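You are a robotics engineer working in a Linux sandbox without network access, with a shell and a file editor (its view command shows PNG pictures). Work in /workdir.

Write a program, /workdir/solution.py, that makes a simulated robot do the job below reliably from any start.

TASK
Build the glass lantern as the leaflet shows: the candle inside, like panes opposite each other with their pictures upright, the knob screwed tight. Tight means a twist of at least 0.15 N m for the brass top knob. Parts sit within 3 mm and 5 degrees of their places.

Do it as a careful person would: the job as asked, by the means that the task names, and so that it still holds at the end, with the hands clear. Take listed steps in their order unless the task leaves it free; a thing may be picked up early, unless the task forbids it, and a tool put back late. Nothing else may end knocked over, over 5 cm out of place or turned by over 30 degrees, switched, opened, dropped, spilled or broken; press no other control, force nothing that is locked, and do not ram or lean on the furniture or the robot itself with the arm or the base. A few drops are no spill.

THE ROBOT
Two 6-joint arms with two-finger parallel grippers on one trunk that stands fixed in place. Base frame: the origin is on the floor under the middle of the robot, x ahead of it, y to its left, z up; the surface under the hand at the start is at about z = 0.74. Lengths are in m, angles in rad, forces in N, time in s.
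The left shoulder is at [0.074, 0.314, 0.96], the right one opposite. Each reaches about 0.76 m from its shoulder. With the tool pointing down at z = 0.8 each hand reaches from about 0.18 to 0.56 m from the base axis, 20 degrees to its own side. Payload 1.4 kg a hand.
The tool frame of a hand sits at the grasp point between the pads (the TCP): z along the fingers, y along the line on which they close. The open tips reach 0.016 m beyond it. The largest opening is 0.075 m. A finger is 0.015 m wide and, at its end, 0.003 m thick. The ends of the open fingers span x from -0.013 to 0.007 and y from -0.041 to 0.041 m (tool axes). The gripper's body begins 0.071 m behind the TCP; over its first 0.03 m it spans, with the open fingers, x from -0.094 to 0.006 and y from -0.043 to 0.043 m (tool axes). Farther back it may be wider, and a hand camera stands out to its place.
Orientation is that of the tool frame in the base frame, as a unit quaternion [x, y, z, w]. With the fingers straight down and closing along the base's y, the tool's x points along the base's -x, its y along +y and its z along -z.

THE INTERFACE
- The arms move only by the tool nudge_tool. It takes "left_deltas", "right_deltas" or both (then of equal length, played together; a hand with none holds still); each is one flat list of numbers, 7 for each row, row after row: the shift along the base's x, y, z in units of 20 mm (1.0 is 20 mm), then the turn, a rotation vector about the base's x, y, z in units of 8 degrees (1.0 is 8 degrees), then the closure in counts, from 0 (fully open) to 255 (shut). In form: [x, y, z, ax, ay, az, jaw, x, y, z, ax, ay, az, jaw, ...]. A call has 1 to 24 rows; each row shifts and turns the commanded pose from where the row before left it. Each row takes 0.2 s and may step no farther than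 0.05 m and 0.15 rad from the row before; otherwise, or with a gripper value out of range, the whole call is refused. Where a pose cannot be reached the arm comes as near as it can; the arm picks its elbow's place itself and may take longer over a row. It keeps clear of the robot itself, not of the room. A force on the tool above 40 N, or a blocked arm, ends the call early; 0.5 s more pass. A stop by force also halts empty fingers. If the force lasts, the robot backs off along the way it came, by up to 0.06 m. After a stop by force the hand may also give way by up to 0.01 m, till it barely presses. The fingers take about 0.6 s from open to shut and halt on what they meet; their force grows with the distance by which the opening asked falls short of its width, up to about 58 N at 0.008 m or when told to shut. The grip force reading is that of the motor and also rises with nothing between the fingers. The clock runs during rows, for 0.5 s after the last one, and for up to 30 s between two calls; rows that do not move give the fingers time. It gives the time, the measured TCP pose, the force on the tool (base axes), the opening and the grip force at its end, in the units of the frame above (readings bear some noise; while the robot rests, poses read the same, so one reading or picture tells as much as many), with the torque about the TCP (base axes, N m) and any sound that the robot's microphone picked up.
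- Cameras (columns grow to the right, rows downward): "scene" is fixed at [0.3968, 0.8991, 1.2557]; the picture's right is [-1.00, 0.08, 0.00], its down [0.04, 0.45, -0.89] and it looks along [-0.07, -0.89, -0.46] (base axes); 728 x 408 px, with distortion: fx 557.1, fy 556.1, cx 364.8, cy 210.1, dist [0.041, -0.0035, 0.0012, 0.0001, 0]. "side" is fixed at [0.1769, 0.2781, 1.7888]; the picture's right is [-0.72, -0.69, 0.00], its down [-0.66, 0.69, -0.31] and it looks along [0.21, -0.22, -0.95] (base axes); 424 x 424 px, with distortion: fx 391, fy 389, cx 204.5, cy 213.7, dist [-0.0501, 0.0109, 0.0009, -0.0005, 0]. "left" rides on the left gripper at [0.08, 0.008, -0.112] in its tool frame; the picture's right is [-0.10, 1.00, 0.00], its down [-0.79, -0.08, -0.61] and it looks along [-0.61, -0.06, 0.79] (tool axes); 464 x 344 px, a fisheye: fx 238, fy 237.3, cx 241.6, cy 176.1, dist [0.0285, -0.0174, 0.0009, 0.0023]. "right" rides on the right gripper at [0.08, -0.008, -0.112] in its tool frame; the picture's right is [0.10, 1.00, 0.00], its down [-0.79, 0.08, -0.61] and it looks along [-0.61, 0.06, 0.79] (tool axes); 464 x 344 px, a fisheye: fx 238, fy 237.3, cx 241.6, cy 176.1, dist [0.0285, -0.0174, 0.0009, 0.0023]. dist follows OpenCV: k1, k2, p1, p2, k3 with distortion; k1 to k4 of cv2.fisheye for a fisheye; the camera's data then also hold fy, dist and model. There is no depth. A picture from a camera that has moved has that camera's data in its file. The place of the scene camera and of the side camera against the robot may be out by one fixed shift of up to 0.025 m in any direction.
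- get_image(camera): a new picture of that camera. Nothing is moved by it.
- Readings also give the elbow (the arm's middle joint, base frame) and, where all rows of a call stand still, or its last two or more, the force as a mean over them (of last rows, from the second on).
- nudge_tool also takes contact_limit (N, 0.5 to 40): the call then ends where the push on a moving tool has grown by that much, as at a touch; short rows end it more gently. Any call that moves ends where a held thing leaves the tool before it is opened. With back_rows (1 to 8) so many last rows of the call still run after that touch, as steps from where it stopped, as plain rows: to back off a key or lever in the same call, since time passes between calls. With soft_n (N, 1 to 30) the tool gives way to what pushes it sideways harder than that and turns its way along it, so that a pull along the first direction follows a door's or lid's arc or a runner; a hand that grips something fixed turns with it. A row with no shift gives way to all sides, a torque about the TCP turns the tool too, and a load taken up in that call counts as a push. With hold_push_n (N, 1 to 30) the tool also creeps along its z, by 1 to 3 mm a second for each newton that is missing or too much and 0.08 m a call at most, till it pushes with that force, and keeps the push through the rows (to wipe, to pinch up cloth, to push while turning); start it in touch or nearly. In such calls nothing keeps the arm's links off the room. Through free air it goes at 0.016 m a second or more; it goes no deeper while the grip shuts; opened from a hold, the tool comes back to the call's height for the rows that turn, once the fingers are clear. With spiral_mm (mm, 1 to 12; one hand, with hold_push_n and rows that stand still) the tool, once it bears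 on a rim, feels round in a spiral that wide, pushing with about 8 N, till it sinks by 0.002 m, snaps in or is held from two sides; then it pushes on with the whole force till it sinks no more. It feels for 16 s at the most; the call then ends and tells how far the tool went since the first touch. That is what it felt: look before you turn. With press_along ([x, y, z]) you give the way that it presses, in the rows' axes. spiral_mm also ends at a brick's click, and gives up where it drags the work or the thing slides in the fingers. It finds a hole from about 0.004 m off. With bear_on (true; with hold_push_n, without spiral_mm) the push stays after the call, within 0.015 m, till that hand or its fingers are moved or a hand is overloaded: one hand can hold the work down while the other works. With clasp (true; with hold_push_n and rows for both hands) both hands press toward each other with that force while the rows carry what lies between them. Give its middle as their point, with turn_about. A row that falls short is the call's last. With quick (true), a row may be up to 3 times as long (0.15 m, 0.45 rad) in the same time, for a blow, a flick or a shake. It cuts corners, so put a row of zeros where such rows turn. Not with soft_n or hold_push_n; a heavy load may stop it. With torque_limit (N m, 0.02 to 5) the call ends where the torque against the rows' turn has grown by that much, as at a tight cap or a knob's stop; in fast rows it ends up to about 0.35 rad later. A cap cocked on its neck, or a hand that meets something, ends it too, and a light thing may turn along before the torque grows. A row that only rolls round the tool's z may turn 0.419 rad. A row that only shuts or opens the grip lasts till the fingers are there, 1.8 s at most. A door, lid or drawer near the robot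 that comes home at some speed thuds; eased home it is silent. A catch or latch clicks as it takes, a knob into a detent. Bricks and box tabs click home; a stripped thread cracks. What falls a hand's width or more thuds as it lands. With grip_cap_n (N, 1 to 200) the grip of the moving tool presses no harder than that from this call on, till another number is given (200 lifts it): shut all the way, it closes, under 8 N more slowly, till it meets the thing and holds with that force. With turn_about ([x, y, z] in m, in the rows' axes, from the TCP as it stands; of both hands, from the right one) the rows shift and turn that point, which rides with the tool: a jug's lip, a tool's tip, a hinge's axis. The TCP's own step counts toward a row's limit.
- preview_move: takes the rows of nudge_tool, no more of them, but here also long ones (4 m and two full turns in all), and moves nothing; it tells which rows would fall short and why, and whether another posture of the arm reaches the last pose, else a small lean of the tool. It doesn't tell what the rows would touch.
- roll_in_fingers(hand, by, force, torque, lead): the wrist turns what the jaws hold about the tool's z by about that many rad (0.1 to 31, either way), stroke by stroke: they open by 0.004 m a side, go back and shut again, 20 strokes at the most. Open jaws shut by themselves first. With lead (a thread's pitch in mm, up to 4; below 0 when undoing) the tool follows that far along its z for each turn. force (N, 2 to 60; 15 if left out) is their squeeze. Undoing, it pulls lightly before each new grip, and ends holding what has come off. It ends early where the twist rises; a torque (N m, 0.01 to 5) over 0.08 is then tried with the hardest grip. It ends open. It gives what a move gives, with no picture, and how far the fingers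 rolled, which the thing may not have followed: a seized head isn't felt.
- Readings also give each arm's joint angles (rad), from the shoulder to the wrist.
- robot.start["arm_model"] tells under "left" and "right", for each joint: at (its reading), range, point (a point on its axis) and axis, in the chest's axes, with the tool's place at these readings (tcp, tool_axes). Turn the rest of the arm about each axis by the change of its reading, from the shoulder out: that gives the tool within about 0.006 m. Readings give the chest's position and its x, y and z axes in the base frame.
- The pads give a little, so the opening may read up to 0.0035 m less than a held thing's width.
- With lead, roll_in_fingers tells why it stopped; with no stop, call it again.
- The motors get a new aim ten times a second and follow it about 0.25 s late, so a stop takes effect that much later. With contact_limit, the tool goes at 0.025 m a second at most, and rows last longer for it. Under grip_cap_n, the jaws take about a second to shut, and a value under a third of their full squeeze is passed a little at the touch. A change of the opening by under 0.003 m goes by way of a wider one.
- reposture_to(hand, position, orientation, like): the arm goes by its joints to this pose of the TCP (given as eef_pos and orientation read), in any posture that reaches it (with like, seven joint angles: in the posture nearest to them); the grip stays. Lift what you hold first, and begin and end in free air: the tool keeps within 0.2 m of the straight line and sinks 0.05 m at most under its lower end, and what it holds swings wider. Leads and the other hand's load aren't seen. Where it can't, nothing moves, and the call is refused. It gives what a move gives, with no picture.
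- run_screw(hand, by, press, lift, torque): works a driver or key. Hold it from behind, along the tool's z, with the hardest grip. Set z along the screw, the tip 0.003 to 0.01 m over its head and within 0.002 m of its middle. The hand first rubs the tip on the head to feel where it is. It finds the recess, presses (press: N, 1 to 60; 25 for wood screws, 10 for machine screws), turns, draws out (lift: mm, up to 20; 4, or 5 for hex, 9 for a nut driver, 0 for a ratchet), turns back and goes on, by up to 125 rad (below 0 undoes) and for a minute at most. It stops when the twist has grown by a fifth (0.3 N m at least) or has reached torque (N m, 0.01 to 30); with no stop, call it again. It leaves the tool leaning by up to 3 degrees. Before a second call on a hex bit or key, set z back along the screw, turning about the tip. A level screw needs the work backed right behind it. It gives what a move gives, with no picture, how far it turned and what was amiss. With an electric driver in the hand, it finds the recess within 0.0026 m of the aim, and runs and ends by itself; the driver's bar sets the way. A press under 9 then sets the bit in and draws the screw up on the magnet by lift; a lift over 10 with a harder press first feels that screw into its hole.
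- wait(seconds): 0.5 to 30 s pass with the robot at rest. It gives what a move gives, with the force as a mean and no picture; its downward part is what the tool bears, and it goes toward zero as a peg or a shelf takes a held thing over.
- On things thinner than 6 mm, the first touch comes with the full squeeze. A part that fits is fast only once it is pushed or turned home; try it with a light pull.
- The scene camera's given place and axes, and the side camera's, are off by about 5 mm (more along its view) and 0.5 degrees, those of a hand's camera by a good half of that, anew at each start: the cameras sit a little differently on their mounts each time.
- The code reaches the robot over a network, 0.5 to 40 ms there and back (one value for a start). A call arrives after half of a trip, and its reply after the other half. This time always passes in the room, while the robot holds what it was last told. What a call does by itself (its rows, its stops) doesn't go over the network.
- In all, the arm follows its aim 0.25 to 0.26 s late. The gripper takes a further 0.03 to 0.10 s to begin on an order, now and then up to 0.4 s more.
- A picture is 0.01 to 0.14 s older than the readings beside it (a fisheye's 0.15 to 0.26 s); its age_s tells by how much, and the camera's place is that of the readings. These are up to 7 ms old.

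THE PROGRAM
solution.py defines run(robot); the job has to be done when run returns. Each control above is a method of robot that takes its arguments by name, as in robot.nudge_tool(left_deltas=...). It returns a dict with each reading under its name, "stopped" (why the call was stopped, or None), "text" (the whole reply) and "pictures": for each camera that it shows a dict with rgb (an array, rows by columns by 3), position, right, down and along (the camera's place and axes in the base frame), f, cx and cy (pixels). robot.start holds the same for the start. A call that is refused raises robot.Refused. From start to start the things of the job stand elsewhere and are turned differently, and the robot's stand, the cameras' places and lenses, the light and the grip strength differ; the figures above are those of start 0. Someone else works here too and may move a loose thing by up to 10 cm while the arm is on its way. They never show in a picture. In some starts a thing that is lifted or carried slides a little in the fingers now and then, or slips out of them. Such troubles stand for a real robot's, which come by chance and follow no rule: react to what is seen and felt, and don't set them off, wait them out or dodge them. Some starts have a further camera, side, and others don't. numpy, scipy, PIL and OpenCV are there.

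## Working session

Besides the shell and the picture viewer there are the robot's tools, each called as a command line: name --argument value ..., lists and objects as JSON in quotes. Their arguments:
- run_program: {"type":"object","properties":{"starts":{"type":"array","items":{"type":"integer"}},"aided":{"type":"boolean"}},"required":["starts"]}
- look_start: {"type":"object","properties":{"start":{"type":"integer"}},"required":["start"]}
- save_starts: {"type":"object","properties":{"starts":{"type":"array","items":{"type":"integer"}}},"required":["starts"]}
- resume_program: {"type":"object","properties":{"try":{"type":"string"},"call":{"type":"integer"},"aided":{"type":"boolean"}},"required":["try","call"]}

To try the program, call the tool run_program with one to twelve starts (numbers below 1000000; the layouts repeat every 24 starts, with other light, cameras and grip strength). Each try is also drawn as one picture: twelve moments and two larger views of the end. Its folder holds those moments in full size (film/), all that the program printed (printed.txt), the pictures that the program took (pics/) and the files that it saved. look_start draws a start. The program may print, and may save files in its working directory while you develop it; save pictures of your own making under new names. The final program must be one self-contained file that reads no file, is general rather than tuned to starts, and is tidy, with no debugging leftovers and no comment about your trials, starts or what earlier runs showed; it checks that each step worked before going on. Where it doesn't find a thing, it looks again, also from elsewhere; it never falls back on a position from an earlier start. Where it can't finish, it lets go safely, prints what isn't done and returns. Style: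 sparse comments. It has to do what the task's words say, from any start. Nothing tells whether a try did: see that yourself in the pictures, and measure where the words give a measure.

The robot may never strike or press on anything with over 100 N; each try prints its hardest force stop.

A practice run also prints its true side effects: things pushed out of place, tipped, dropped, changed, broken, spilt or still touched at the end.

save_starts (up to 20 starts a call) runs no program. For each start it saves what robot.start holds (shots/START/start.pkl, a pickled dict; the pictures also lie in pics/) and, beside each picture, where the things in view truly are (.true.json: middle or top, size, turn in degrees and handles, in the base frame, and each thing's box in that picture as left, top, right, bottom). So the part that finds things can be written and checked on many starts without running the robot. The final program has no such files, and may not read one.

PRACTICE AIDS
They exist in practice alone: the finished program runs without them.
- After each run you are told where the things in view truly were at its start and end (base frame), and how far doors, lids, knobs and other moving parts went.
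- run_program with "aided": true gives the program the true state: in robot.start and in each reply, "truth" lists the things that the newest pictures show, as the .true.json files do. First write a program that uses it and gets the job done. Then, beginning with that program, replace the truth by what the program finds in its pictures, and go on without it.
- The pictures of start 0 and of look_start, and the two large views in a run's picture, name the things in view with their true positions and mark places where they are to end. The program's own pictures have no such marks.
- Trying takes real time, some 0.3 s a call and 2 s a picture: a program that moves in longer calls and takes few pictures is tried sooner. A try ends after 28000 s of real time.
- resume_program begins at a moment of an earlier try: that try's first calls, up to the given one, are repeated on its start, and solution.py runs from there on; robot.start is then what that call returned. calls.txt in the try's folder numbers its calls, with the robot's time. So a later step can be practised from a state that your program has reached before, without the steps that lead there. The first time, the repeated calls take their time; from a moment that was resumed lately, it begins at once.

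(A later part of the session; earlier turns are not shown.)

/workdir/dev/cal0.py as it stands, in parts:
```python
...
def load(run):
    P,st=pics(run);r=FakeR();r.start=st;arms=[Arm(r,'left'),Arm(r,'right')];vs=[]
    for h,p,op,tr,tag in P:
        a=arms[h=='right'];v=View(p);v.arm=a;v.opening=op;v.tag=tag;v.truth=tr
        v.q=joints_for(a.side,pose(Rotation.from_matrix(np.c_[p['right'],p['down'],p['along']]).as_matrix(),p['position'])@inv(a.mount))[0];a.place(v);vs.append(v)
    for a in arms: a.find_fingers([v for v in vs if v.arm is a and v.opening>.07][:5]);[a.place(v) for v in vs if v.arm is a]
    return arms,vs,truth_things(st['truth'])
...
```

```bash
cd /workdir; cat src/c_view.py src/d_arm.py src/e_calib.py
```

```text
# ---------------------------------------------------------------- pictures

class View:
    """A hand camera's picture, with the camera's pose in the base frame."""

    def __init__(self, picture):
        self.rgb = picture['rgb']
        self.focal, self.centre = np.array([picture['f'], picture['fy']]), np.array([picture['cx'], picture['cy']])
        self.dist = np.r_[np.array(picture['dist'])[::-1], 1]
        self.light = cv2.GaussianBlur(((self.rgb / 128) ** 2.1 * 128).astype(np.float32), (0, 0), 0.6)
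        self.pose, self.blockers = np.eye(4), []

    @property
    def eye(self):
        return self.pose[:3, 3]

    def project(self, points):
        p = (points - self.eye) @ self.pose[:3, :3]
        r = np.hypot(p[..., 0], p[..., 1]) + 1e-12
        angle = np.arctan2(r, p[..., 2])
        bent = angle * np.polyval(self.dist, np.minimum(angle ** 2, 2.0))
        return p[..., :2] * (bent / r)[..., None] * self.focal + self.centre

    def sees(self, points, others=()):
        """Which points lie in the picture and are hidden neither by the hand nor by the other things."""
        size = np.array(self.rgb.shape[1::-1])
        off = self.project(points) - size / 2
        seen = (abs(off) < size / 2 - 4).all(1) & (norm(off, axis=1) < 245)
        for solids, T, grow in self.blockers + [(thing.shape.solids, thing.pose, 5e-4) for thing in others]:
            local, eye = apply(inv(T), points[seen]), apply(inv(T), self.eye)
            seen[seen] = ~np.any([solid.hides(local, eye, grow) for solid in solids], axis=0)
        return seen

    @staticmethod
    def sample(image, uv, mode=cv2.INTER_LINEAR):
        uv = uv.astype(np.float32)
        return cv2.remap(image, uv[..., 0], uv[..., 1], mode, borderMode=cv2.BORDER_REPLICATE)

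    def edge_near(self, uv, normals, reach):
        """Offset along each normal to the most likely edge, and how much that edge counts."""
        steps = np.arange(-int(reach) - 3, int(reach) + 3.01, 0.5)
        line = uv[:, None] + steps[None, :, None] * normals[:, None]
        along = normals[:, None, ::-1] * [1, -1]
        profile = sum(self.sample(self.light, line + a * along, cv2.INTER_CUBIC) for a in (-1, 0, 1)) / 3
        slope = norm(profile[:, 2:] - profile[:, :-2], axis=2)
        before, here, after = slope[:, :-2], slope[:, 1:-1], slope[:, 2:]
        offset = steps[2:-2] + 0.25 * (before - after) / np.minimum(before - 2 * here + after, -1e-6)
        strength = here / np.sqrt(profile[:, 2:-2].mean(2).clip(0) + 25)
        strength *= (here > before) & (here >= after) & (strength > 0.25)
        best = np.arange(len(uv)), (np.minimum(strength, 1.5) * np.exp(-0.5 * (offset / reach) ** 2)).argmax(1)
        return np.where(strength[best] > 0, offset[best], 0), np.minimum(strength[best], 1)

    def edge_terms(self, shape, T, reach, others=()):
        """Edge offsets in pixels, their weights and their slopes against a twist of T."""
        points, directions = shape.contour(apply(inv(T), self.eye))
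        seen = self.sees(apply(T, points), others)
        points, directions = points[seen], directions[seen]
        if len(points) < 12:
            return np.zeros(0), np.zeros(0), np.zeros((0, 6))
        uv = self.project(apply(T, points))
        slopes = np.stack([self.project(apply(T, points + 1e-5 * axis)) - uv for axis in np.eye(3)], 2) / 1e-5
        normals = unit(np.einsum('nij,nj->ni', slopes, directions)[:, ::-1] * [1, -1])
        slopes = np.einsum('ni,nij->nj', normals, slopes)
        return *self.edge_near(uv, normals, reach), np.c_[slopes, np.cross(points, slopes)]


class Fit:
    """A shape's pose fitted to the edges in some views, held to a start pose within the given spread."""

    def __init__(self, views, shape, start, spread, reach=4, others=(), seed=None):
        prior = np.diag(1 / np.array(spread) ** 2)
        self.pose = start if seed is None else seed
        self.info, self.match, self.count = np.zeros((6, 6)), 0.0, 0
        for width in [w for w in (8, 6, 5, 4, 3, 2.5, 2, 1.5, 1, 1) if w <= reach]:
            terms = [view.edge_terms(shape, self.pose, width, others) for view in views]
            offset, weight, J = (np.concatenate(part) for part in zip(*terms))
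            if weight.sum() < 5:
                self.match = 0.0
                return
            weight = weight * min(1, 80 / weight.sum()) / 0.4 ** 2
            away, step = untwist(inv(start) @ self.pose), np.zeros(6)
            for _ in range(3):
                trust = weight / (1 + ((offset - J @ step) / (0.45 * width)) ** 2)
                self.info = J.T @ (J * trust[:, None])
                step = np.linalg.solve(self.info + prior, J.T @ (trust * offset) - prior @ away)
            self.pose = self.pose @ twist(step)
            self.match = np.mean((weight > 0) * np.exp(-0.5 * ((offset - J @ step) / 0.7) ** 2))
            self.count = len(offset)
        self.spread = np.sqrt(np.diag(np.linalg.inv(self.info + prior)))


# ---------------------------------------------------------------- arms

FINGER = [(0.016, -0.011, 0.003), (-0.0085, -0.025, 0.0065), (-0.023, -0.035, 0.012), (-0.05, -0.053, 0.023)]
FINGERS = {side: [Solid([(x, side * y, z) for z, far, thick in part for x in (far, 0.007) for y in (0, thick)])
                  for part in (FINGER[:2], FINGER[1:] + [(-0.066, -0.066, 0.023)])] for side in (-1, 1)}
BODY = Solid(corners((-0.094, -0.046, -0.16), (0.01, 0.046, -0.062)))
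CAMERA = Solid(corners((0.06, -0.03, -0.145), (0.11, 0.03, -0.1)))
SHELF = Solid(corners((-0.3, -0.425, 0.79), (0.155, 0.425, 0.85)))
FULL_OPENING = 0.075
JOINT_DRAG = np.array([2, 3.8, 3.2, 2, 2.5, 2.2]) * 1e-3


def rind(solid, step):
    """Points on the edges and faces of a solid, about one step apart."""
    rows = []
    for a, b, c in solid.points[ConvexHull(solid.points).simplices]:
        n = int(2 * max(norm(a - b), norm(b - c), norm(c - a)) / step) + 1
        rows += [a + (b - a) * i / n + (c - a) * j / n for i in range(n + 1) for j in range(n + 1 - i)]
    rows = np.vstack([solid.points, rows])
    return rows[np.unique(np.round(rows / step), axis=0, return_index=True)[1]]


FINGER_RIND = {side: np.vstack([rind(low, 0.005), rind(high, 0.01)]) for side, (low, high) in FINGERS.items()}
HAND_RIND = np.vstack([rind(BODY, 0.016), rind(CAMERA, 0.014)])


def finger_outline(opening):
    shape = Shape(None, 1)
    strokes = [((7.5, 2.5, 11), (7.5, 5.7, -7.5), 8), ((7.5, 10.7, -23), (7.5, 19.8, -45), 8), ((7.5, 22.5, -53), (7.5, 22.3, -64), 4),
               ((-13.1, 0, 8), (-37.9, 0, -30), 14), ((7.5, 0.8, 12.9), (7.5, 2.2, 12.9), 2)]
    for side, (a, b, count) in itertools.product((-1, 1), strokes):
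        a, b = ((np.array(p) / 1000 + opening / 2 * Y) * [1, side, 1] for p in (a, b))
        shape.line(a, b, X, step=norm(a - b) / count)
    return shape


class Arm:
    """One arm: its calibration, its motions in true poses, and its camera."""

    def __init__(self, robot, name):
        self.robot, self.name, self.side = robot, name, 1 if name == 'left' else -1
        self.errors = np.zeros(18)  # joint offsets, sag per N m, twist of the camera about the TCP
        self.read(robot.start)
        self.aim, self.way, self.bias = self.q, np.zeros(6), np.zeros(6)
        self.jaw, self.held, self.grip = FULL_OPENING, None, None
        picture = robot.start['pictures'][name]
        axes = Rotation.from_matrix(np.c_[picture['right'], picture['down'], picture['along']]).as_matrix()
        self.mount = inv(self.tool()) @ pose(axes, picture['position'])

    def read(self, reply):
        self.q = np.delete(reply[self.name + '_joint angles'], 2)
        self.opening = reply[self.name + '_opening']
        self.force, self.torque = np.array(reply[self.name + '_ft_force']), np.array(reply[self.name + '_ft_torque'])

    def true(self, q):
        return q + self.errors[:6] + self.errors[6:12] * sag_torques(self.side, q)

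    def tool(self, q=None):
        return chain(self.side, self.true(self.q if q is None else q))[2]

    def solve(self, T):
        """The joint readings at which the tool truly has this pose, and their margin."""
        q, margin = joints_for(self.side, T)
        if margin < -0.2:
            return q, margin
        span = UPPER ** 2 + FORE ** 2 + 2 * UPPER * FORE * np.cos(q[2] - FORE_ANGLE)
        q = 2 * q - self.true(q - self.errors[:6]) - self.errors[:6]
        return q, min((q - LOWEST).min(), (HIGHEST - q).min(), min(q[2] - FORE_ANGLE, np.arccos(min(1, (span - UPPER ** 2 - FORE ** 2) / (2 * UPPER * FORE)))) - 0.3)

    def send(self, aims, **options):
        """Runs through joint aims; tells whether all of them were carried out."""
        closure = float(np.clip(255 * (1 - self.jaw / FULL_OPENING), 0, 255))
        for first in range(0, len(aims), 24):
            rows, last = [], chain(self.side, self.aim)[2]
            for self.aim in aims[first:first + 24]:
                T = chain(self.side, self.aim)[2]
                rows += [*(T - last)[:3, 3] / 0.02, *rotvec(T[:3, :3] @ last[:3, :3].T) / rad(8), closure]
                last = T
            reply = self.robot.nudge_tool(**{self.name + '_deltas': [float(v) for v in rows]}, **options)
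            self.read(reply)
            if reply['stopped'] or 'out of reach' in reply['text']:
                self.resume()
                return False
        return True

    def resume(self):
        """Takes up the command from where the arm stands, after the robot has dropped it."""
        self.aim, self.way = self.q, np.zeros(6)

    def follow(self, path, loaded=False, rest=2, **options):
        """Follows joint readings, leading each joint by its friction. In contact (loaded) the free-air bias is kept."""
        if not loaded:
            self.bias = self.aim - self.q - self.way * JOINT_DRAG
        aims, last = [], self.aim - self.bias - self.way * JOINT_DRAG
        for q in path:
            moved = abs(q - last) > 7e-4
            self.way, last = np.where(moved, np.sign(q - last), self.way), np.where(moved, q, last)
            aims.append(np.clip(q + self.bias + self.way * JOINT_DRAG, LOWEST, HIGHEST))
        return self.send(aims + aims[-1:] * rest, **options)

    def commanded(self):
        return self.tool(self.aim - self.bias - self.way * JOINT_DRAG)

    def line(self, A, B, step):
        turn = norm(rotvec(A[:3, :3].T @ B[:3, :3]))
        count = int(max(norm((B - A)[:3, 3]) / step, turn / min(0.1, 6 * step))) + 1
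        solved = [self.solve(blend(A, B, (k + 1) / count)) for k in range(count)]
        if min(margin for _, margin in solved) < -0.04:
            raise Trouble('a straight move is out of reach')
        return [q for q, _ in solved]

    def slide(self, T, step=0.01, loaded=False, **options):
        return self.follow(self.line(self.commanded() if loaded else self.tool(), T, step), loaded, **options)

    def settle(self, T, within=0.001):
        for _ in range(4):
            off = untwist(inv(self.tool()) @ T)
            if norm(off[:3]) < within and norm(off[3:]) < 8 * within:
                break
            self.slide(T, rest=1)

    def set_jaw(self, opening):
        self.jaw = opening
        self.send([self.aim] * 2)

    def look(self):
        view = View(self.robot.get_image(camera=self.name)['pictures'][self.name])
        view.arm, view.q, view.opening = self, self.q, self.opening
        self.place(view)
        return view

    def place(self, view):
        view.tool = self.tool(view.q)
        view.pose = view.tool @ twist(self.errors[12:]) @ self.mount
        view.blockers = [(FINGERS[s], view.tool @ shift(0, s * view.opening / 2, 0), 8e-4) for s in (-1, 1)]
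        view.blockers.append(([BODY], view.tool, 0.006))

    def find_fingers(self, views):
        """Corrects the camera's place on the hand by where the fingers show."""
        offsets = []
        for view in views:
            view.blockers, shape = [], finger_outline(view.opening)
            fits = [Fit([view], shape, view.tool, [0.003] * 3 + [1e-5] * 3, 6, seed=view.tool @ shift(x, y, 0))
                    for x in (-0.004, 0, 0.004) for y in (-0.002, 0.002)]
            offsets.append((inv(view.tool) @ max(fits, key=lambda fit: fit.match).pose)[:3, 3])
        self.mount = shift(*-np.median(offsets, 0)) @ self.mount
        for view in views:
            self.place(view)


# ---------------------------------------------------------------- calibration

class Calibration:
    """Least squares for both arms' errors and the poses of the things that they have sighted."""

    SPREAD = np.r_[0.03, 0.04, 0.04, 0.06, 0.06, 0.06, 0.002, 0.004, 0.005, 0.015, 0.015, 0.015, [4e-4] * 3, [0.006] * 3]

    def __init__(self, arms):
        self.arms, self.marks, self.sightings = arms, [], []
        self.cov = np.diag(np.tile(self.SPREAD, 2) ** 2)

    def terms(self, view, mark, seen, noise):
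        """Error of one sighting, its slopes against all unknowns, and its covariance."""
        arm, W = view.arm, self.marks[mark][0]
        points, axes, tool = chain(arm.side, arm.true(view.q))
        back = adjoint(inv(W))
        joints = back @ np.c_[np.cross(points, axes), axes].T
        J = np.zeros((6, 36 + 6 * len(self.marks)))
        first = 18 * self.arms.index(arm)
        J[:, first:first + 18] = np.c_[joints, joints * sag_torques(arm.side, view.q), back @ adjoint(tool)]
        J[:, 36 + 6 * mark:42 + 6 * mark] = -np.eye(6)
        error = untwist(inv(W) @ tool @ twist(arm.errors[12:]) @ arm.mount @ seen)
        return error, J, noise + 0.0015 ** 2 * joints @ joints.T

    def add(self, view, thing, fit):
        """Takes in a sighting; a thing that is not where it was counts as a new mark."""
        seen = inv(view.pose) @ fit.pose
        noise = np.linalg.inv(fit.info + 1e-2 * np.eye(6))
        if thing.mark is not None:
            turns = [pose(rz(2 * np.pi * k / thing.shape.folds)) for k in range(thing.shape.folds)]
            turn = max(turns, key=lambda S: (fit.pose @ S)[:3, 0] @ self.marks[thing.mark][0][:3, 0])
            seen, noise = seen @ turn, adjoint(inv(turn)) @ noise @ adjoint(inv(turn)).T
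            error, J, cov = self.terms(view, thing.mark, seen, noise)
            if error @ np.linalg.solve(cov + J @ self.cov @ J.T + np.diag([1e-3] * 3 + [5e-3] * 3) ** 2, error) > 40:
                thing.mark = None
        if thing.mark is None:
            thing.mark = len(self.marks)
            self.marks.append([view.pose @ seen, thing.name != 'roof'])
        self.sightings.append((view, thing.mark, seen, noise))
        for _ in range(2):
            self.improve()

    def improve(self):
        size = 36 + 6 * len(self.marks)
        H = np.diag(np.r_[np.tile(self.SPREAD, 2) ** -2, np.ones(size - 36)])
        b = -H @ np.r_[self.arms[0].errors, self.arms[1].errors, np.zeros(size - 36)]
        for k, (W, on_table) in enumerate(self.marks):
            if on_table:
                index, weight = 36 + 6 * k + np.array([2, 3, 4]), np.array([0.001, 0.002, 0.002]) ** -2
                H[index, index] += weight
                b[index] += weight * [TABLE - W[2, 3], -W[2, 1], W[2, 0]]
        for sighting in self.sightings:
            error, J, cov = self.terms(*sighting)
            weight = np.linalg.inv(cov)
            weight /= 1 + (error @ weight @ error / 30 if sighting is not self.sightings[-1] else 0)
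            H += J.T @ weight @ J
            b -= J.T @ weight @ error
        self.cov = np.linalg.inv(H)
        step = self.cov @ b
        for arm, part in zip(self.arms, step[:36].reshape(2, 18)):
            arm.errors = arm.errors + part
        for mark, part in zip(self.marks, step[36:].reshape(-1, 6)):
            mark[0] = mark[0] @ twist(part)
```

```bash
cd /workdir; cat dev/lib.py dev/cal0.py dev/harness.py dev/e4.py dev/mont.py
```

```text
import sys,glob,pickle,time
sys.path.insert(0,'/workdir/dev')
from mont import mont
for f in sorted(glob.glob('/workdir/src/*.py')): exec(compile(open(f).read(),f,'exec'))
np.set_printoptions(precision=2,suppress=True,linewidth=200)
def draw(v,items,z=2,box=None):
    im=cv2.resize(v.rgb[...,::-1],None,fx=z,fy=z,interpolation=cv2.INTER_CUBIC);allp=[np.zeros((0,2))]
    for it in items:
        sh,T=it[:2];col=it[2] if len(it)>2 else (0,255,0)
        P=apply(T,sh.contour(apply(inv(T),v.eye))[0]);uv=v.project(P[v.sees(P,it[3] if len(it)>3 else ())]);allp.append(uv)
        for p in (uv+0.5)*z-0.5: cv2.circle(im,(int(p[0]*16),int(p[1]*16)),10,col,-1,cv2.LINE_AA,4)
    if box:
        allp=np.vstack(allp);c=(allp.mean(0)*z).astype(int) if len(allp) else np.array([box,box]);x=np.clip(c[0]-box//2,0,im.shape[1]-box);y=np.clip(c[1]-box//2,0,im.shape[0]-box);im=im[y:y+box,x:x+box]
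    return im
def pics(run):
    """(hand, picture, opening, truth, tag) of a run, old or new log format"""
    L=pickle.load(open(f'/workdir/runs/{run}/log.pkl','rb'));out=[]
    if len(L[0])==2:
        last=L[0][1]
        for e in L:
            if e[0]=='move': last=e[1]
            if e[0]=='pic' and e[2] in('left','right'): out.append((e[2],e[1]['pictures'][e[2]],last[e[2]+'_opening'],e[1].get('truth'),e[3]))
        return out,L[0][1]
    last=L[0][2]
    for n,k,r in L:
        if 'left_opening' in r: last=r
        if n=='get_image' and k['camera'] in('left','right'): h=k['camera'];out.append((h,r['pictures'][h],last[h+'_opening'],r.get('truth'),''))
    return out,L[0][2]
def pfit(vs,Ts,make,p,sched=(3,2,2,1.5,1,1,1),prior=0.003,spread=(.01,)*3+(.1,)*3,T0=None):
    """shape parameters, with one pose for each group of views"""
    p=np.array(p,float);p0=p.copy();n=len(p);T0=T0 or list(Ts);L=np.diag(1/np.array(spread)**2)
    for sg in sched:
        sh=make(*p);sh2=[make(*(p+2e-6*e)) for e in np.eye(n)]
        A=np.eye(n)/np.array(prior)**2;B=-A@(p-p0);keep=[];rms=[]
        for g,T,S in zip(vs,Ts,T0):
            H=np.zeros((n+6,n+6));b=np.zeros(n+6);H[n:,n:]=L;b[n:]=-L@untwist(inv(S)@T)
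            for v in g:
                eye=apply(inv(T),v.eye);P=sh.contour(eye)[0];P2=[s.contour(eye)[0] for s in sh2]
                if any(len(x)!=len(P) for x in P2): continue
                ok=v.sees(apply(T,P));r,w,J=v.edge_terms(sh,T,sg)
                if not len(r): continue
                w=w/(1+(r/0.5/sg)**2)/0.5**2;J=np.c_[np.array([((x-P)[ok]*J[:,:3]).sum(1)/2e-6 for x in P2]).T,J]
                H+=J.T@(J*w[:,None]);b+=J.T@(w*r);rms.append(np.median(abs(r)))
            K=np.linalg.inv(H[n:,n:]);A+=H[:n,:n]-H[:n,n:]@K@H[n:,:n];B+=b[:n]-H[:n,n:]@K@b[n:];keep.append((K,H[n:,:n],b[n:]))
        x=np.linalg.solve(A,B);p=p+x
        for j,(K,C,b) in enumerate(keep): Ts[j]=Ts[j]@twist(K@(b-C@x))
    print('p',p*1e3,'\nsd',np.sqrt(np.diag(np.linalg.inv(A)))*1e3,'med',np.median(rms),np.max(rms),len(rms));return p,Ts
exec(open('/workdir/dev/lib.py').read())
class Th:
    def __init__(s,name,shape,T): s.name,s.shape,s.pose,s.mark=name,shape,T,None
class FakeR: pass
SH={'lantern plinth':('plinth',plinth_shape(),.013),'lantern roof':('roof',roof_shape(),.029),'pane board':('rack',board_shape(.018),.009),'roof board':('board',board_shape(.012),.006),
'grooved post':('post',post_shape(),.06),'starfish pane':('starfish',pane_shape('orange'),.059),'sand dollar pane':('dollar',pane_shape('green'),.059),'brass candle cup':('cup',cup_shape(),.012),'stub candle':('candle',candle_shape(),.0185),'copper cowl':('cowl',cowl_shape(),.008),'brass top knob':('knob',knob_shape(),.014)}
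def truth_things(tr):
    out=[]
    for t in tr:
        n,sh,dz=SH[t['name']];a=rad(t['yaw']+(90 if n in('rack','board') else 0));R=rz(a)
        if n in('starfish','dollar'): R=R@rx(-rad(t['tilt']))
        o=Th(n,sh,pose(R,t['centre'])@shift(0,0,-dz));o.tilt=t['tilt'];out.append(o)
    return out
def load(run):
    P,st=pics(run);r=FakeR();r.start=st;arms=[Arm(r,'left'),Arm(r,'right')];vs=[]
    for h,p,op,tr,tag in P:
        a=arms[h=='right'];v=View(p);v.arm=a;v.opening=op;v.tag=tag;v.truth=tr
        v.q=joints_for(a.side,pose(Rotation.from_matrix(np.c_[p['right'],p['down'],p['along']]).as_matrix(),p['position'])@inv(a.mount))[0];a.place(v);vs.append(v)
    for a in arms: a.find_fingers([v for v in vs if v.arm is a and v.opening>.07][:5]);[a.place(v) for v in vs if v.arm is a]
    return arms,vs,truth_things(st['truth'])
def calib_truth(run,verbose=False):
    arms,vs,things=load(run);cal=Calibration(arms);done=set();big=[t for t in things if t.name in('plinth','roof','rack','board')];g=np.random.default_rng(0)
    for rnd in range(3):
      for t in sorted(big,key=lambda t:t.name!='plinth'):
        if rnd==0 and t.name!='plinth': continue
        for i,v in enumerate(vs):
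            if (i,t.name) in done: continue
            v.arm.place(v);T=t.pose if t.mark is None else cal.marks[t.mark][0]
            P=apply(T,t.shape.contour(apply(inv(T),v.eye))[0]);oth=[o for o in things if o is not t and o.name not in('rack','board')]
            if v.sees(P,oth).mean()<.6 or norm(v.eye-T[:3,3])>.52: continue
            known=sum(s[0].arm is v.arm for s in cal.sightings)
            seeds=[T]+([] if known>=3 else [v.pose@twist(np.r_[0,0,0,g.normal(0,.05,3)])@inv(v.pose)@T for _ in range(25)])
            f=max((Fit([v],t.shape,S,[.03]*3+[.1]*3,8 if known<5 else 4,others=oth if known>=3 else ()) for S in seeds),key=lambda f:f.match)
            if verbose: print(rnd,i,t.name,round(f.match,2),f.count)
            if f.match>(.7 if known<3 else .55): cal.add(v,t,f);done.add((i,t.name))
    for _ in range(3): cal.improve()
    for v in vs: v.arm.place(v)
    return arms,vs,things,cal
if __name__=='__main__':
  for s in range(24,36):
    t0=time.time();arms,vs,things,cal=calib_truth(f'006_start{s}')
    e=np.array([cal.terms(*x)[0] for x in cal.sightings]);chi=[x@np.linalg.solve(c,x) for x,_,c in (cal.terms(*y) for y in cal.sightings)]
    print(s,'n',len(e),'marks',len(cal.marks),'rms',e[:,:3].std(0)*1e3,np.degrees(e[:,3:].std(0)),'chi',np.percentile(chi,[50,90]),'off',*[(cal.marks[t.mark][0]-t.pose)[:3,3]*1e3 for t in things if t.mark is not None],'%.0fs'%(time.time()-t0))
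    print('    ',np.degrees(arms[0].errors[:6]),np.degrees(arms[0].errors[7:12]),np.degrees(arms[1].errors[:6]),np.degrees(arms[1].errors[7:12]))
    pickle.dump(([(a.errors,a.mount) for a in arms],{t.name:cal.marks[t.mark][0] for t in things if t.mark is not None}),open(f'/tmp/cal_{s}.pkl','wb'))
import pickle, sys, os, time
np.set_printoptions(precision=4,suppress=True,linewidth=170)
class Rec:
    """dev only: records all calls"""
    def __init__(s,robot): s._r=robot;s.start=robot.start;s.Refused=robot.Refused;s.log=[('start',{},robot.start)]
    def __getattr__(s,n):
        f=getattr(s._r,n)
        def g(**k):
            r=f(**k);s.log.append((n,k,r));return r
        return g
    def save(s): pickle.dump(s.log,open('log.pkl','wb'))
SURVEY=[(-25,.28,.97,0,-10,0),(-15,.44,.96,0,20,0),(0,.36,.96,50,0,0),(15,.44,.96,0,20,0),(20,.26,.97,0,-10,0),(42,.46,.96,0,25,0),(45,.40,.96,-60,10,-20),(50,.32,.96,40,-10,20)]
def spot(s,a,r,z,turn,tilt,roll):
    a=-s*rad(a);return pose(rz(a-s*rad(turn))@ry(-rad(tilt))@rx(s*rad(roll))@DOWN,[0.06+r*np.cos(a),0.3*s+r*np.sin(a),z])
def run(robot):
    r=Rec(robot);S={'left':1,'right':-1}
    aim={h:np.delete(r.start[h+'_joint angles'],2) for h in S}
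    def go(h,T):
        q,m=joints_for(S[h],T);n=int(abs(q-aim[h]).max()/0.085)+2;c=chain(S[h],aim[h])[2];rows=[]
        for t in list(np.arange(1,n+1)/n)+[1]:
            U=chain(S[h],aim[h]+t*(q-aim[h]))[2];rows.append(list((U[:3,3]-c[:3,3])/0.02)+list(rotvec(U[:3,:3]@c[:3,:3].T)/rad(8))+[0]);c=U
        for i in range(0,len(rows),24):
            o=r.nudge_tool(**{h+'_deltas':[float(v) for w in rows[i:i+24] for v in w]})
            if 'reach' in o['text'] or o['stopped']: print(h,o['text'][:300])
        aim[h]=q
    try:
        for h in S: go(h,spot(S[h],-45,.2,.98,0,0,0))
        for h in S:
            for p in SURVEY: go(h,spot(S[h],*p));r.get_image(camera=h)
            go(h,spot(S[h],-45,.2,.98,0,0,0))
    finally: r.save()
import sys,cv2,numpy as np,os
def mont(ims,cols,out,scale=2,labels=None):
    o=[]
    for i,im in enumerate(ims):
        if isinstance(im,str): lab=os.path.basename(im)[:-4]; im=cv2.imread(im)
        else: lab=labels[i] if labels else ''
        im=cv2.resize(im,None,fx=scale,fy=scale,interpolation=cv2.INTER_CUBIC if scale>1 else cv2.INTER_AREA) if scale!=1 else im.copy()
        cv2.putText(im,lab,(4,16),0,0.55,(0,255,255),1); o.append(im)
    H=max(i.shape[0] for i in o);W=max(i.shape[1] for i in o)
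    o=[np.pad(i,((0,H-i.shape[0]),(0,W-i.shape[1]),(0,0))) for i in o]
    while len(o)%cols: o.append(np.zeros_like(o[0]))
    cv2.imwrite(out,np.vstack([np.hstack(o[i:i+cols]) for i in range(0,len(o),cols)]))
if __name__=='__main__':
    mont(sys.argv[4:],int(sys.argv[2]),sys.argv[1],float(sys.argv[3]))
```

```bash
cd /workdir; ls runs/006_start24 runs/006_start24/pics | head -60; python dev/mont.py v/m.png 4 0.9 $(ls runs/006_start24/pics/*_left.png runs/006_start24/pics/*_right.png | tail -n 18 | grep -v 000_); python -c "
import pickle
L=pickle.load(open('runs/006_start24/log.pkl','rb'))
for t in L[0][2]['truth']: print(t)
"
```

```text
runs/006_start24:
calls.txt
film
film.png
log.pkl
pics
printed.txt
solution.py

runs/006_start24/pics:
000_left.json
000_left.png
000_right.json
000_right.png
000_scene.json
000_scene.png
000_side.json
000_side.png
005_left.json
005_left.png
007_left.json
007_left.png
010_left.json
010_left.png
012_left.json
012_left.png
015_left.json
015_left.png
017_left.json
017_left.png
020_left.json
020_left.png
022_left.json
022_left.png
027_right.json
027_right.png
029_right.json
029_right.png
032_right.json
032_right.png
034_right.json
034_right.png
037_right.json
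037_right.png
039_right.json
039_right.png
042_right.json
042_right.png
044_right.json
044_right.png
{'name': 'lantern plinth', 'centre': [0.543, 0.082, 0.753], 'size': [0.14, 0.14, 0.026], 'yaw': 158.0, 'tilt': 0, 'foot_top_z': [0.74, 0.766]}
{'name': 'grooved post', 'centre': [0.347, 0.305, 0.818], 'size': [0.018, 0.018, 0.142], 'yaw': -93.0, 'tilt': 0, 'foot_top_z': [0.747, 0.889]}
{'name': 'grooved post', 'centre': [0.411, 0.302, 0.818], 'size': [0.018, 0.018, 0.142], 'yaw': -93.0, 'tilt': 0, 'foot_top_z': [0.747, 0.889]}
{'name': 'grooved post', 'centre': [0.475, 0.299, 0.818], 'size': [0.018, 0.018, 0.142], 'yaw': -93.0, 'tilt': 0, 'foot_top_z': [0.747, 0.889]}
{'name': 'grooved post', 'centre': [0.539, 0.296, 0.818], 'size': [0.018, 0.018, 0.142], 'yaw': -93.0, 'tilt': 0, 'foot_top_z': [0.747, 0.889]}
{'name': 'sand dollar pane', 'centre': [0.419, 0.422, 0.805], 'size': [0.088, 0.003, 0.118], 'yaw': -93.0, 'tilt': 3, 'foot_top_z': [0.746, 0.864]}
{'name': 'starfish pane', 'centre': [0.356, 0.425, 0.805], 'size': [0.088, 0.003, 0.118], 'yaw': -93.0, 'tilt': 3, 'foot_top_z': [0.746, 0.864]}
{'name': 'starfish pane', 'centre': [0.483, 0.419, 0.805], 'size': [0.088, 0.003, 0.118], 'yaw': -93.0, 'tilt': 3, 'foot_top_z': [0.746, 0.864]}
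{'name': 'sand dollar pane', 'centre': [0.547, 0.416, 0.805], 'size': [0.088, 0.003, 0.118], 'yaw': -93.0, 'tilt': 3, 'foot_top_z': [0.746, 0.864]}
{'name': 'brass candle cup', 'centre': [0.399, 0.103, 0.752], 'size': [0.052, 0.052, 0.024], 'yaw': 119.0, 'tilt': 0, 'foot_top_z': [0.74, 0.764]}
{'name': 'stub candle', 'centre': [0.553, -0.298, 0.77], 'size': [0.041, 0.041, 0.037], 'yaw': -100.0, 'tilt': 0, 'foot_top_z': [0.752, 0.789]}
{'name': 'lantern roof', 'centre': [0.515, -0.147, 0.781], 'size': [0.134, 0.134, 0.058], 'yaw': 126.0, 'tilt': 0, 'foot_top_z': [0.752, 0.81]}
{'name': 'copper cowl', 'centre': [0.485, -0.372, 0.755], 'size': [0.056, 0.056, 0.016], 'yaw': 166.0, 'tilt': 15, 'foot_top_z': [0.738, 0.771]}
{'name': 'brass top knob', 'centre': [0.393, -0.071, 0.754], 'size': [0.028, 0.028, 0.028], 'yaw': 88.0, 'tilt': 0, 'foot_top_z': [0.74, 0.768]}
{'name': 'roof board', 'centre': [0.448, -0.23, 0.746], 'size': [0.24, 0.27, 0.012], 'yaw': -90.0, 'tilt': 0, 'foot_top_z': [0.74, 0.752]}
{'name': 'pane board', 'centre': [0.446, 0.38, 0.749], 'size': [0.24, 0.27, 0.018], 'yaw': -93.0, 'tilt': 0, 'foot_top_z': [0.74, 0.758]}
```

View /workdir/v/m.png

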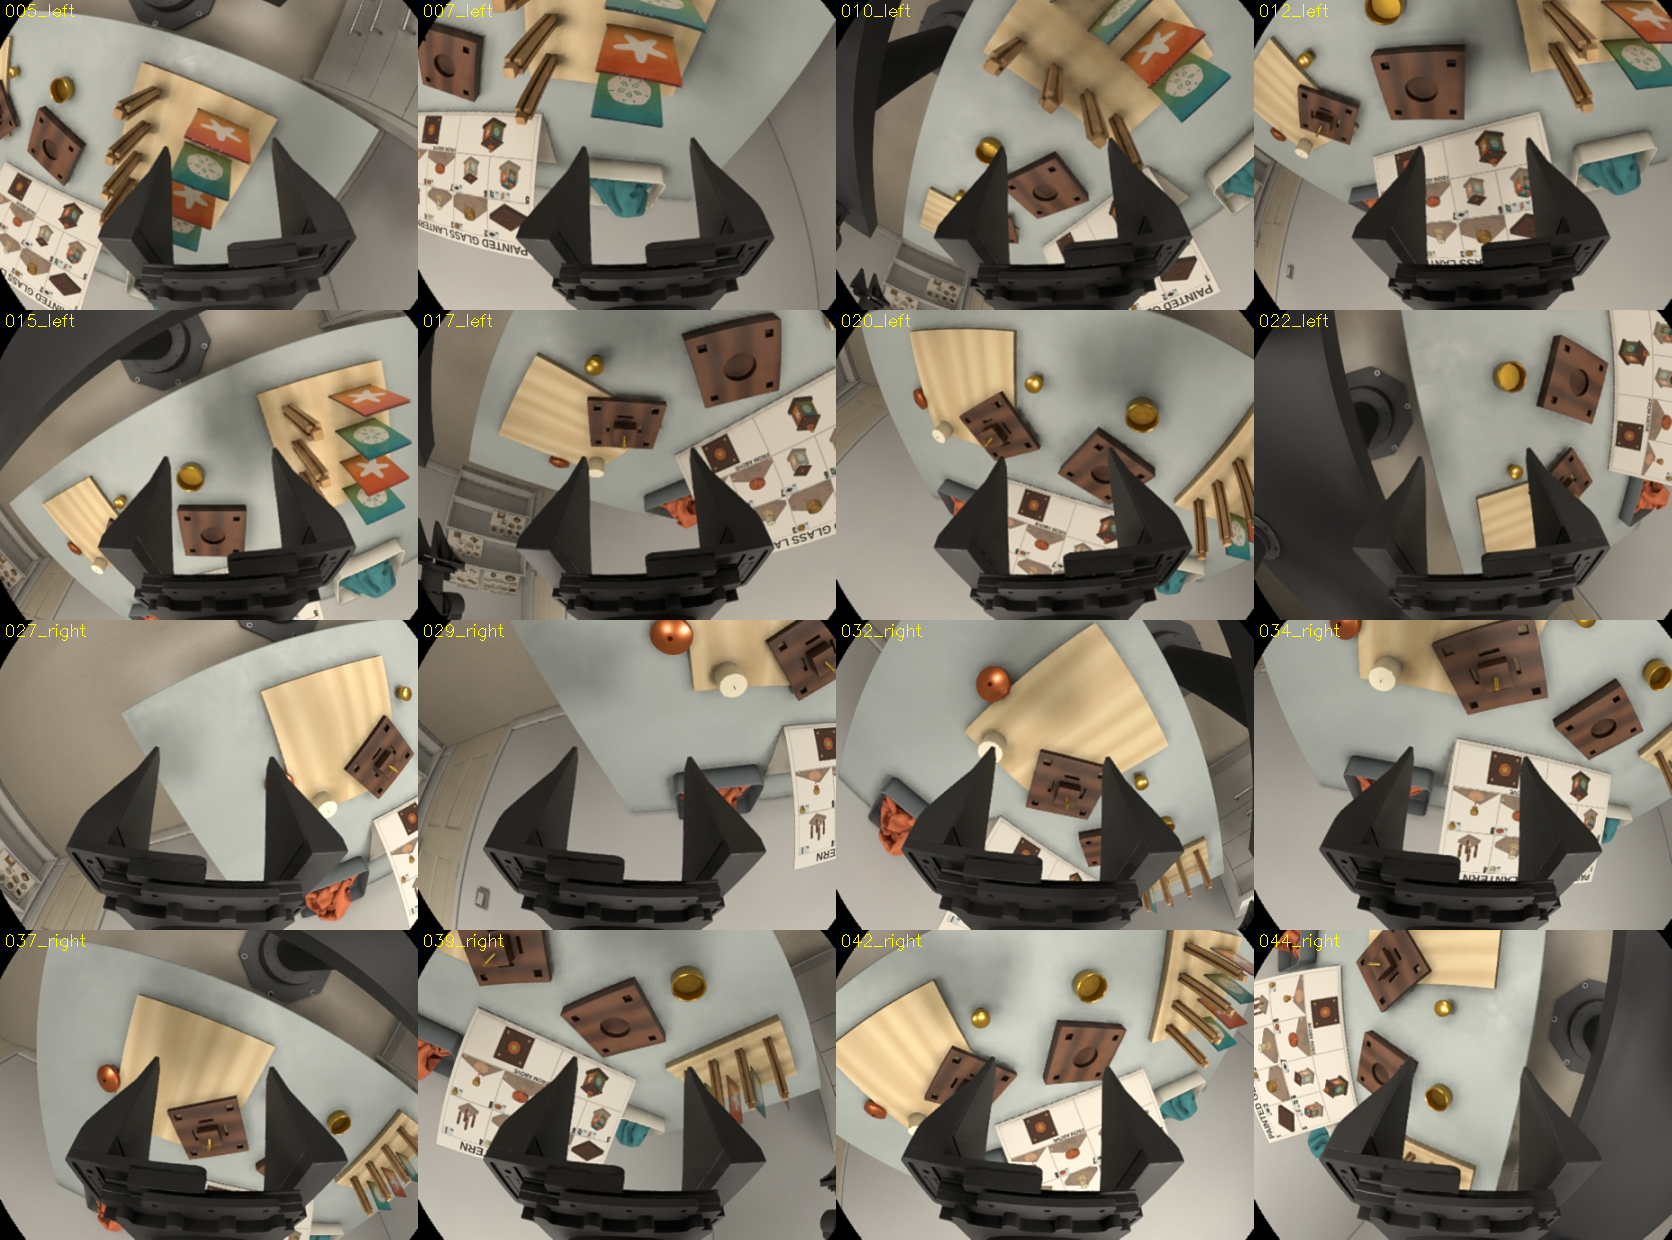

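View /workdir/start0/pics/000_scene.png

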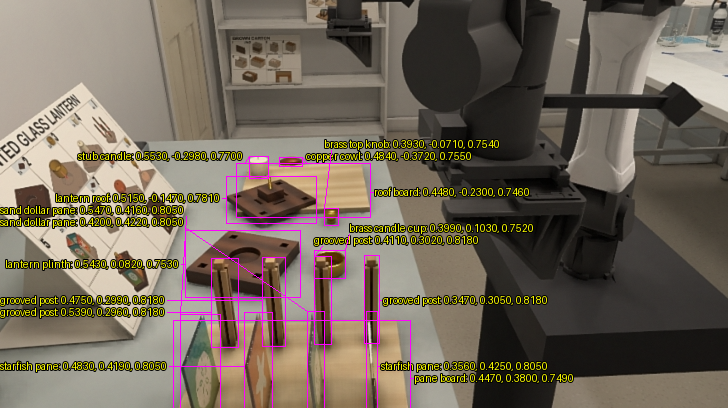

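```bash
cd /workdir; ls -la /tmp/col* /tmp/cal_*; cat /tmp/col.py; cp /tmp/col.pkl /tmp/col.py /tmp/cal_*.pkl dev/
```

```text
-rw-r--r-- 1 agent agent    1471 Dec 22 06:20 /tmp/cal_24.pkl
-rw-r--r-- 1 agent agent    1471 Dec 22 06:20 /tmp/cal_25.pkl
-rw-r--r-- 1 agent agent    1304 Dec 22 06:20 /tmp/cal_26.pkl
-rw-r--r-- 1 agent agent    1304 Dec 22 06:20 /tmp/cal_27.pkl
-rw-r--r-- 1 agent agent    1471 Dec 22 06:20 /tmp/cal_28.pkl
-rw-r--r-- 1 agent agent    1304 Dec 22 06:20 /tmp/cal_29.pkl
-rw-r--r-- 1 agent agent    1304 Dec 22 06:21 /tmp/cal_30.pkl
-rw-r--r-- 1 agent agent    1137 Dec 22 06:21 /tmp/cal_31.pkl
-rw-r--r-- 1 agent agent    1304 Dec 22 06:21 /tmp/cal_32.pkl
-rw-r--r-- 1 agent agent    1304 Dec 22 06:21 /tmp/cal_33.pkl
-rw-r--r-- 1 agent agent    1471 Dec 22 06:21 /tmp/cal_34.pkl
-rw-r--r-- 1 agent agent    1471 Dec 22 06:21 /tmp/cal_35.pkl
-rw-r--r-- 1 agent agent 3066446 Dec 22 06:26 /tmp/col.pkl
-rw-r--r-- 1 agent agent    2150 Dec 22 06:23 /tmp/col.py
-rw-r--r-- 1 agent agent    1218 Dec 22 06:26 /tmp/col2.py
__name__='x';exec(open('/workdir/dev/cal0.py').read())
S={};refs=[]
for s in (24,25,26,27,28,29,30,32,33,34,35):
    arms,vs,things,cal=calib_truth(f'006_start{s}')
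    pl=things[0];off=cal.marks[pl.mark][0][:3,3]-pl.pose[:3,3]
    for t in things: t.pose=shift(*off)@t.pose
    bx=[t for t in things if t.name=='rack'][0].pose[:3,3]
    G=np.array([(x,y,.74) for x in np.arange(bx[0]-.17,bx[0]+.16,.012) for y in np.arange(bx[1]-.8,bx[1]+.2,.012)])
    G=G[np.min([t.shape.solids[0].distance(apply(inv(t.pose),G)) for t in things],0)>.012]
    F=np.array([(x,y,.74) for x in np.arange(bx[0]-.30,bx[0]-.24,.012) for y in np.arange(bx[1]-.8,bx[1]+.2,.012) if x>.16])
    for i,v in enumerate(vs):
        im=cv2.GaussianBlur(v.rgb.astype(np.float32),(0,0),.8);sm=lambda P:v.sample(im,v.project(P)[None])[0] if len(P) else np.zeros((0,3))
        tb=sm(G[v.sees(G,things)])
        if len(tb)<30: continue
        ref=np.median(tb,0);refs.append(np.r_[s,i,ref]);add=lambda n,c:S.setdefault(n,[]).append(np.c_[c,np.tile(ref,(len(c),1))])
        add('table',tb[::5])
        if len(F): add('floor',sm(F[v.sees(F,things)]))
        add('finger',im[200:240:4,150:175:4].reshape(-1,3)[::4])
        for t in things:
            if norm(v.eye-t.pose[:3,3])>.5: continue
            oth=[o for o in things if o is not t]
            T=t.pose
            if t.name not in('rack','board'):
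                f=max((Fit([v],t.shape,T,[.005]*3+[.03 if t.tilt==0 else .2]*2+[.03],4,oth,seed=shift(a,b,0)@T) for a,b in((0,0),(.005,0),(-.005,0),(0,.005),(0,-.005))),key=lambda f:f.match)
                if f.match<.65 or f.count<25: continue
                T=f.pose
            P=apply(T,t.shape.surface(apply(inv(T),v.eye)));P=P[v.sees(P,oth)]
            if len(P)<3: continue
            hull=cv2.convexHull(v.project(apply(T,t.shape.solids[-1 if t.name=='knob' else 0].points)).astype(np.float32));d=np.array([cv2.pointPolygonTest(hull,tuple(map(float,p)),True) for p in v.project(P)])
            add(t.shape.colour,sm(P[d>(8 if t.name in('rack','board') else 2)]))
pickle.dump(({k:np.vstack(v) for k,v in S.items()},np.array(refs)),open('/tmp/col.pkl','wb'))
```

```bash
cd /workdir; cat > /tmp/h.py <<'E'
import pickle,numpy as np
np.set_printoptions(precision=2,suppress=True,linewidth=200)
S,refs=pickle.load(open('/workdir/dev/col.pkl','rb'))
for k,v in S.items():
    L=np.log(v[:,:3]+12)-np.log(v[:,3:]+12);a=L[:,0]-L[:,1];b=L[:,1]-L[:,2];l=L[:,1]
    h=np.degrees(np.arctan2(b,a));h=np.where(h<-90,h+360,h);s=np.hypot(a,b);P=[1,5,15,50,85,95,99]
    print('%7s %6d'%(k,len(v)),'hue',np.percentile(h,P).round(0),'sat',np.percentile(s,P),'l',np.percentile(l,P))
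print(refs[::8].round(0))
E
python /tmp/h.py
```

```text
  table  15394 hue [-87. -76. -45. 133. 234. 258. 267.] sat [0.   0.   0.   0.01 0.01 0.04 0.22] l [-0.44 -0.22 -0.1  -0.    0.06  0.1   0.14]
  floor  13246 hue [-40. -30.  14.  36.  42.  45.  50.] sat [0.03 0.04 0.05 0.1  0.12 0.13 0.13] l [-1.74 -1.42 -0.77 -0.39 -0.24 -0.18 -0.12]
 finger   3168 hue [-46. -13.   3.  22.  37.  48. 113.] sat [0.01 0.03 0.04 0.06 0.08 0.09 0.2 ] l [-1.62 -1.45 -1.37 -1.23 -1.08 -0.53  0.03]
   wood   5616 hue [46. 48. 49. 51. 52. 53. 55.] sat [0.29 0.35 0.38 0.42 0.46 0.49 0.53] l [-1.04 -0.92 -0.82 -0.67 -0.53 -0.45 -0.06]
  green   6876 hue [ 20.  31.  49. 111. 180. 185. 187.] sat [0.06 0.08 0.1  0.38 0.56 0.66 0.76] l [-0.94 -0.81 -0.63 -0.4  -0.12 -0.04  0.02]
 orange   6270 hue [16. 20. 26. 39. 52. 55. 59.] sat [0.09 0.12 0.24 0.68 0.84 0.91 0.95] l [-1.06 -0.94 -0.83 -0.63 -0.24 -0.07  0.02]
  brass   5010 hue [54. 67. 70. 72. 74. 76. 86.] sat [0.04 0.34 0.65 0.92 1.22 1.5  1.63] l [-1.4  -1.3  -1.15 -0.58 -0.17  0.17  0.34]
  board  12318 hue [37. 51. 53. 55. 58. 64. 85.] sat [0.12 0.2  0.22 0.25 0.28 0.31 0.55] l [-0.86 -0.49 -0.2   0.03  0.14  0.18  0.23]
   dark  22316 hue [14. 18. 21. 25. 29. 34. 62.] sat [0.17 0.21 0.25 0.31 0.37 0.41 0.55] l [-1.76 -1.44 -1.11 -0.77 -0.63 -0.56 -0.47]
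    wax   3322 hue [-68.  45.  50.  56.  66.  95. 198.] sat [0.01 0.03 0.05 0.09 0.15 0.18 0.23] l [-0.53 -0.37 -0.21  0.23  0.31  0.36  0.4 ]
 copper   2220 hue [30. 34. 36. 39. 41. 48. 71.] sat [0.12 0.33 0.59 0.76 0.81 0.85 0.9 ] l [-1.2  -1.08 -0.97 -0.78 -0.26  0.02  0.24]
[[ 24.   0. 183. 182. 169.]
 [ 24.   8. 196. 198. 186.]
 [ 25.   0. 173. 168. 155.]
 [ 25.   8. 155. 162. 156.]
 [ 26.   0. 171. 176. 170.]
 [ 26.   8. 185. 195. 191.]
 [ 27.   0. 167. 178. 175.]
 [ 27.   8. 227. 234. 225.]
 [ 28.   0. 191. 191. 184.]
 [ 28.   8. 172. 174. 162.]
 [ 29.   0. 189. 194. 186.]
 [ 29.   8. 177. 182. 176.]
 [ 30.   0. 163. 164. 156.]
 [ 30.   8. 192. 195. 186.]
 [ 32.   0. 148. 150. 143.]
 [ 32.   8. 165. 168. 161.]
 [ 33.   0. 173. 180. 171.]
 [ 33.   8. 204. 198. 182.]
 [ 34.   0. 191. 191. 182.]
 [ 34.   8. 193. 187. 170.]
 [ 35.   0. 193. 199. 190.]
 [ 35.   8. 178. 186. 181.]]
```

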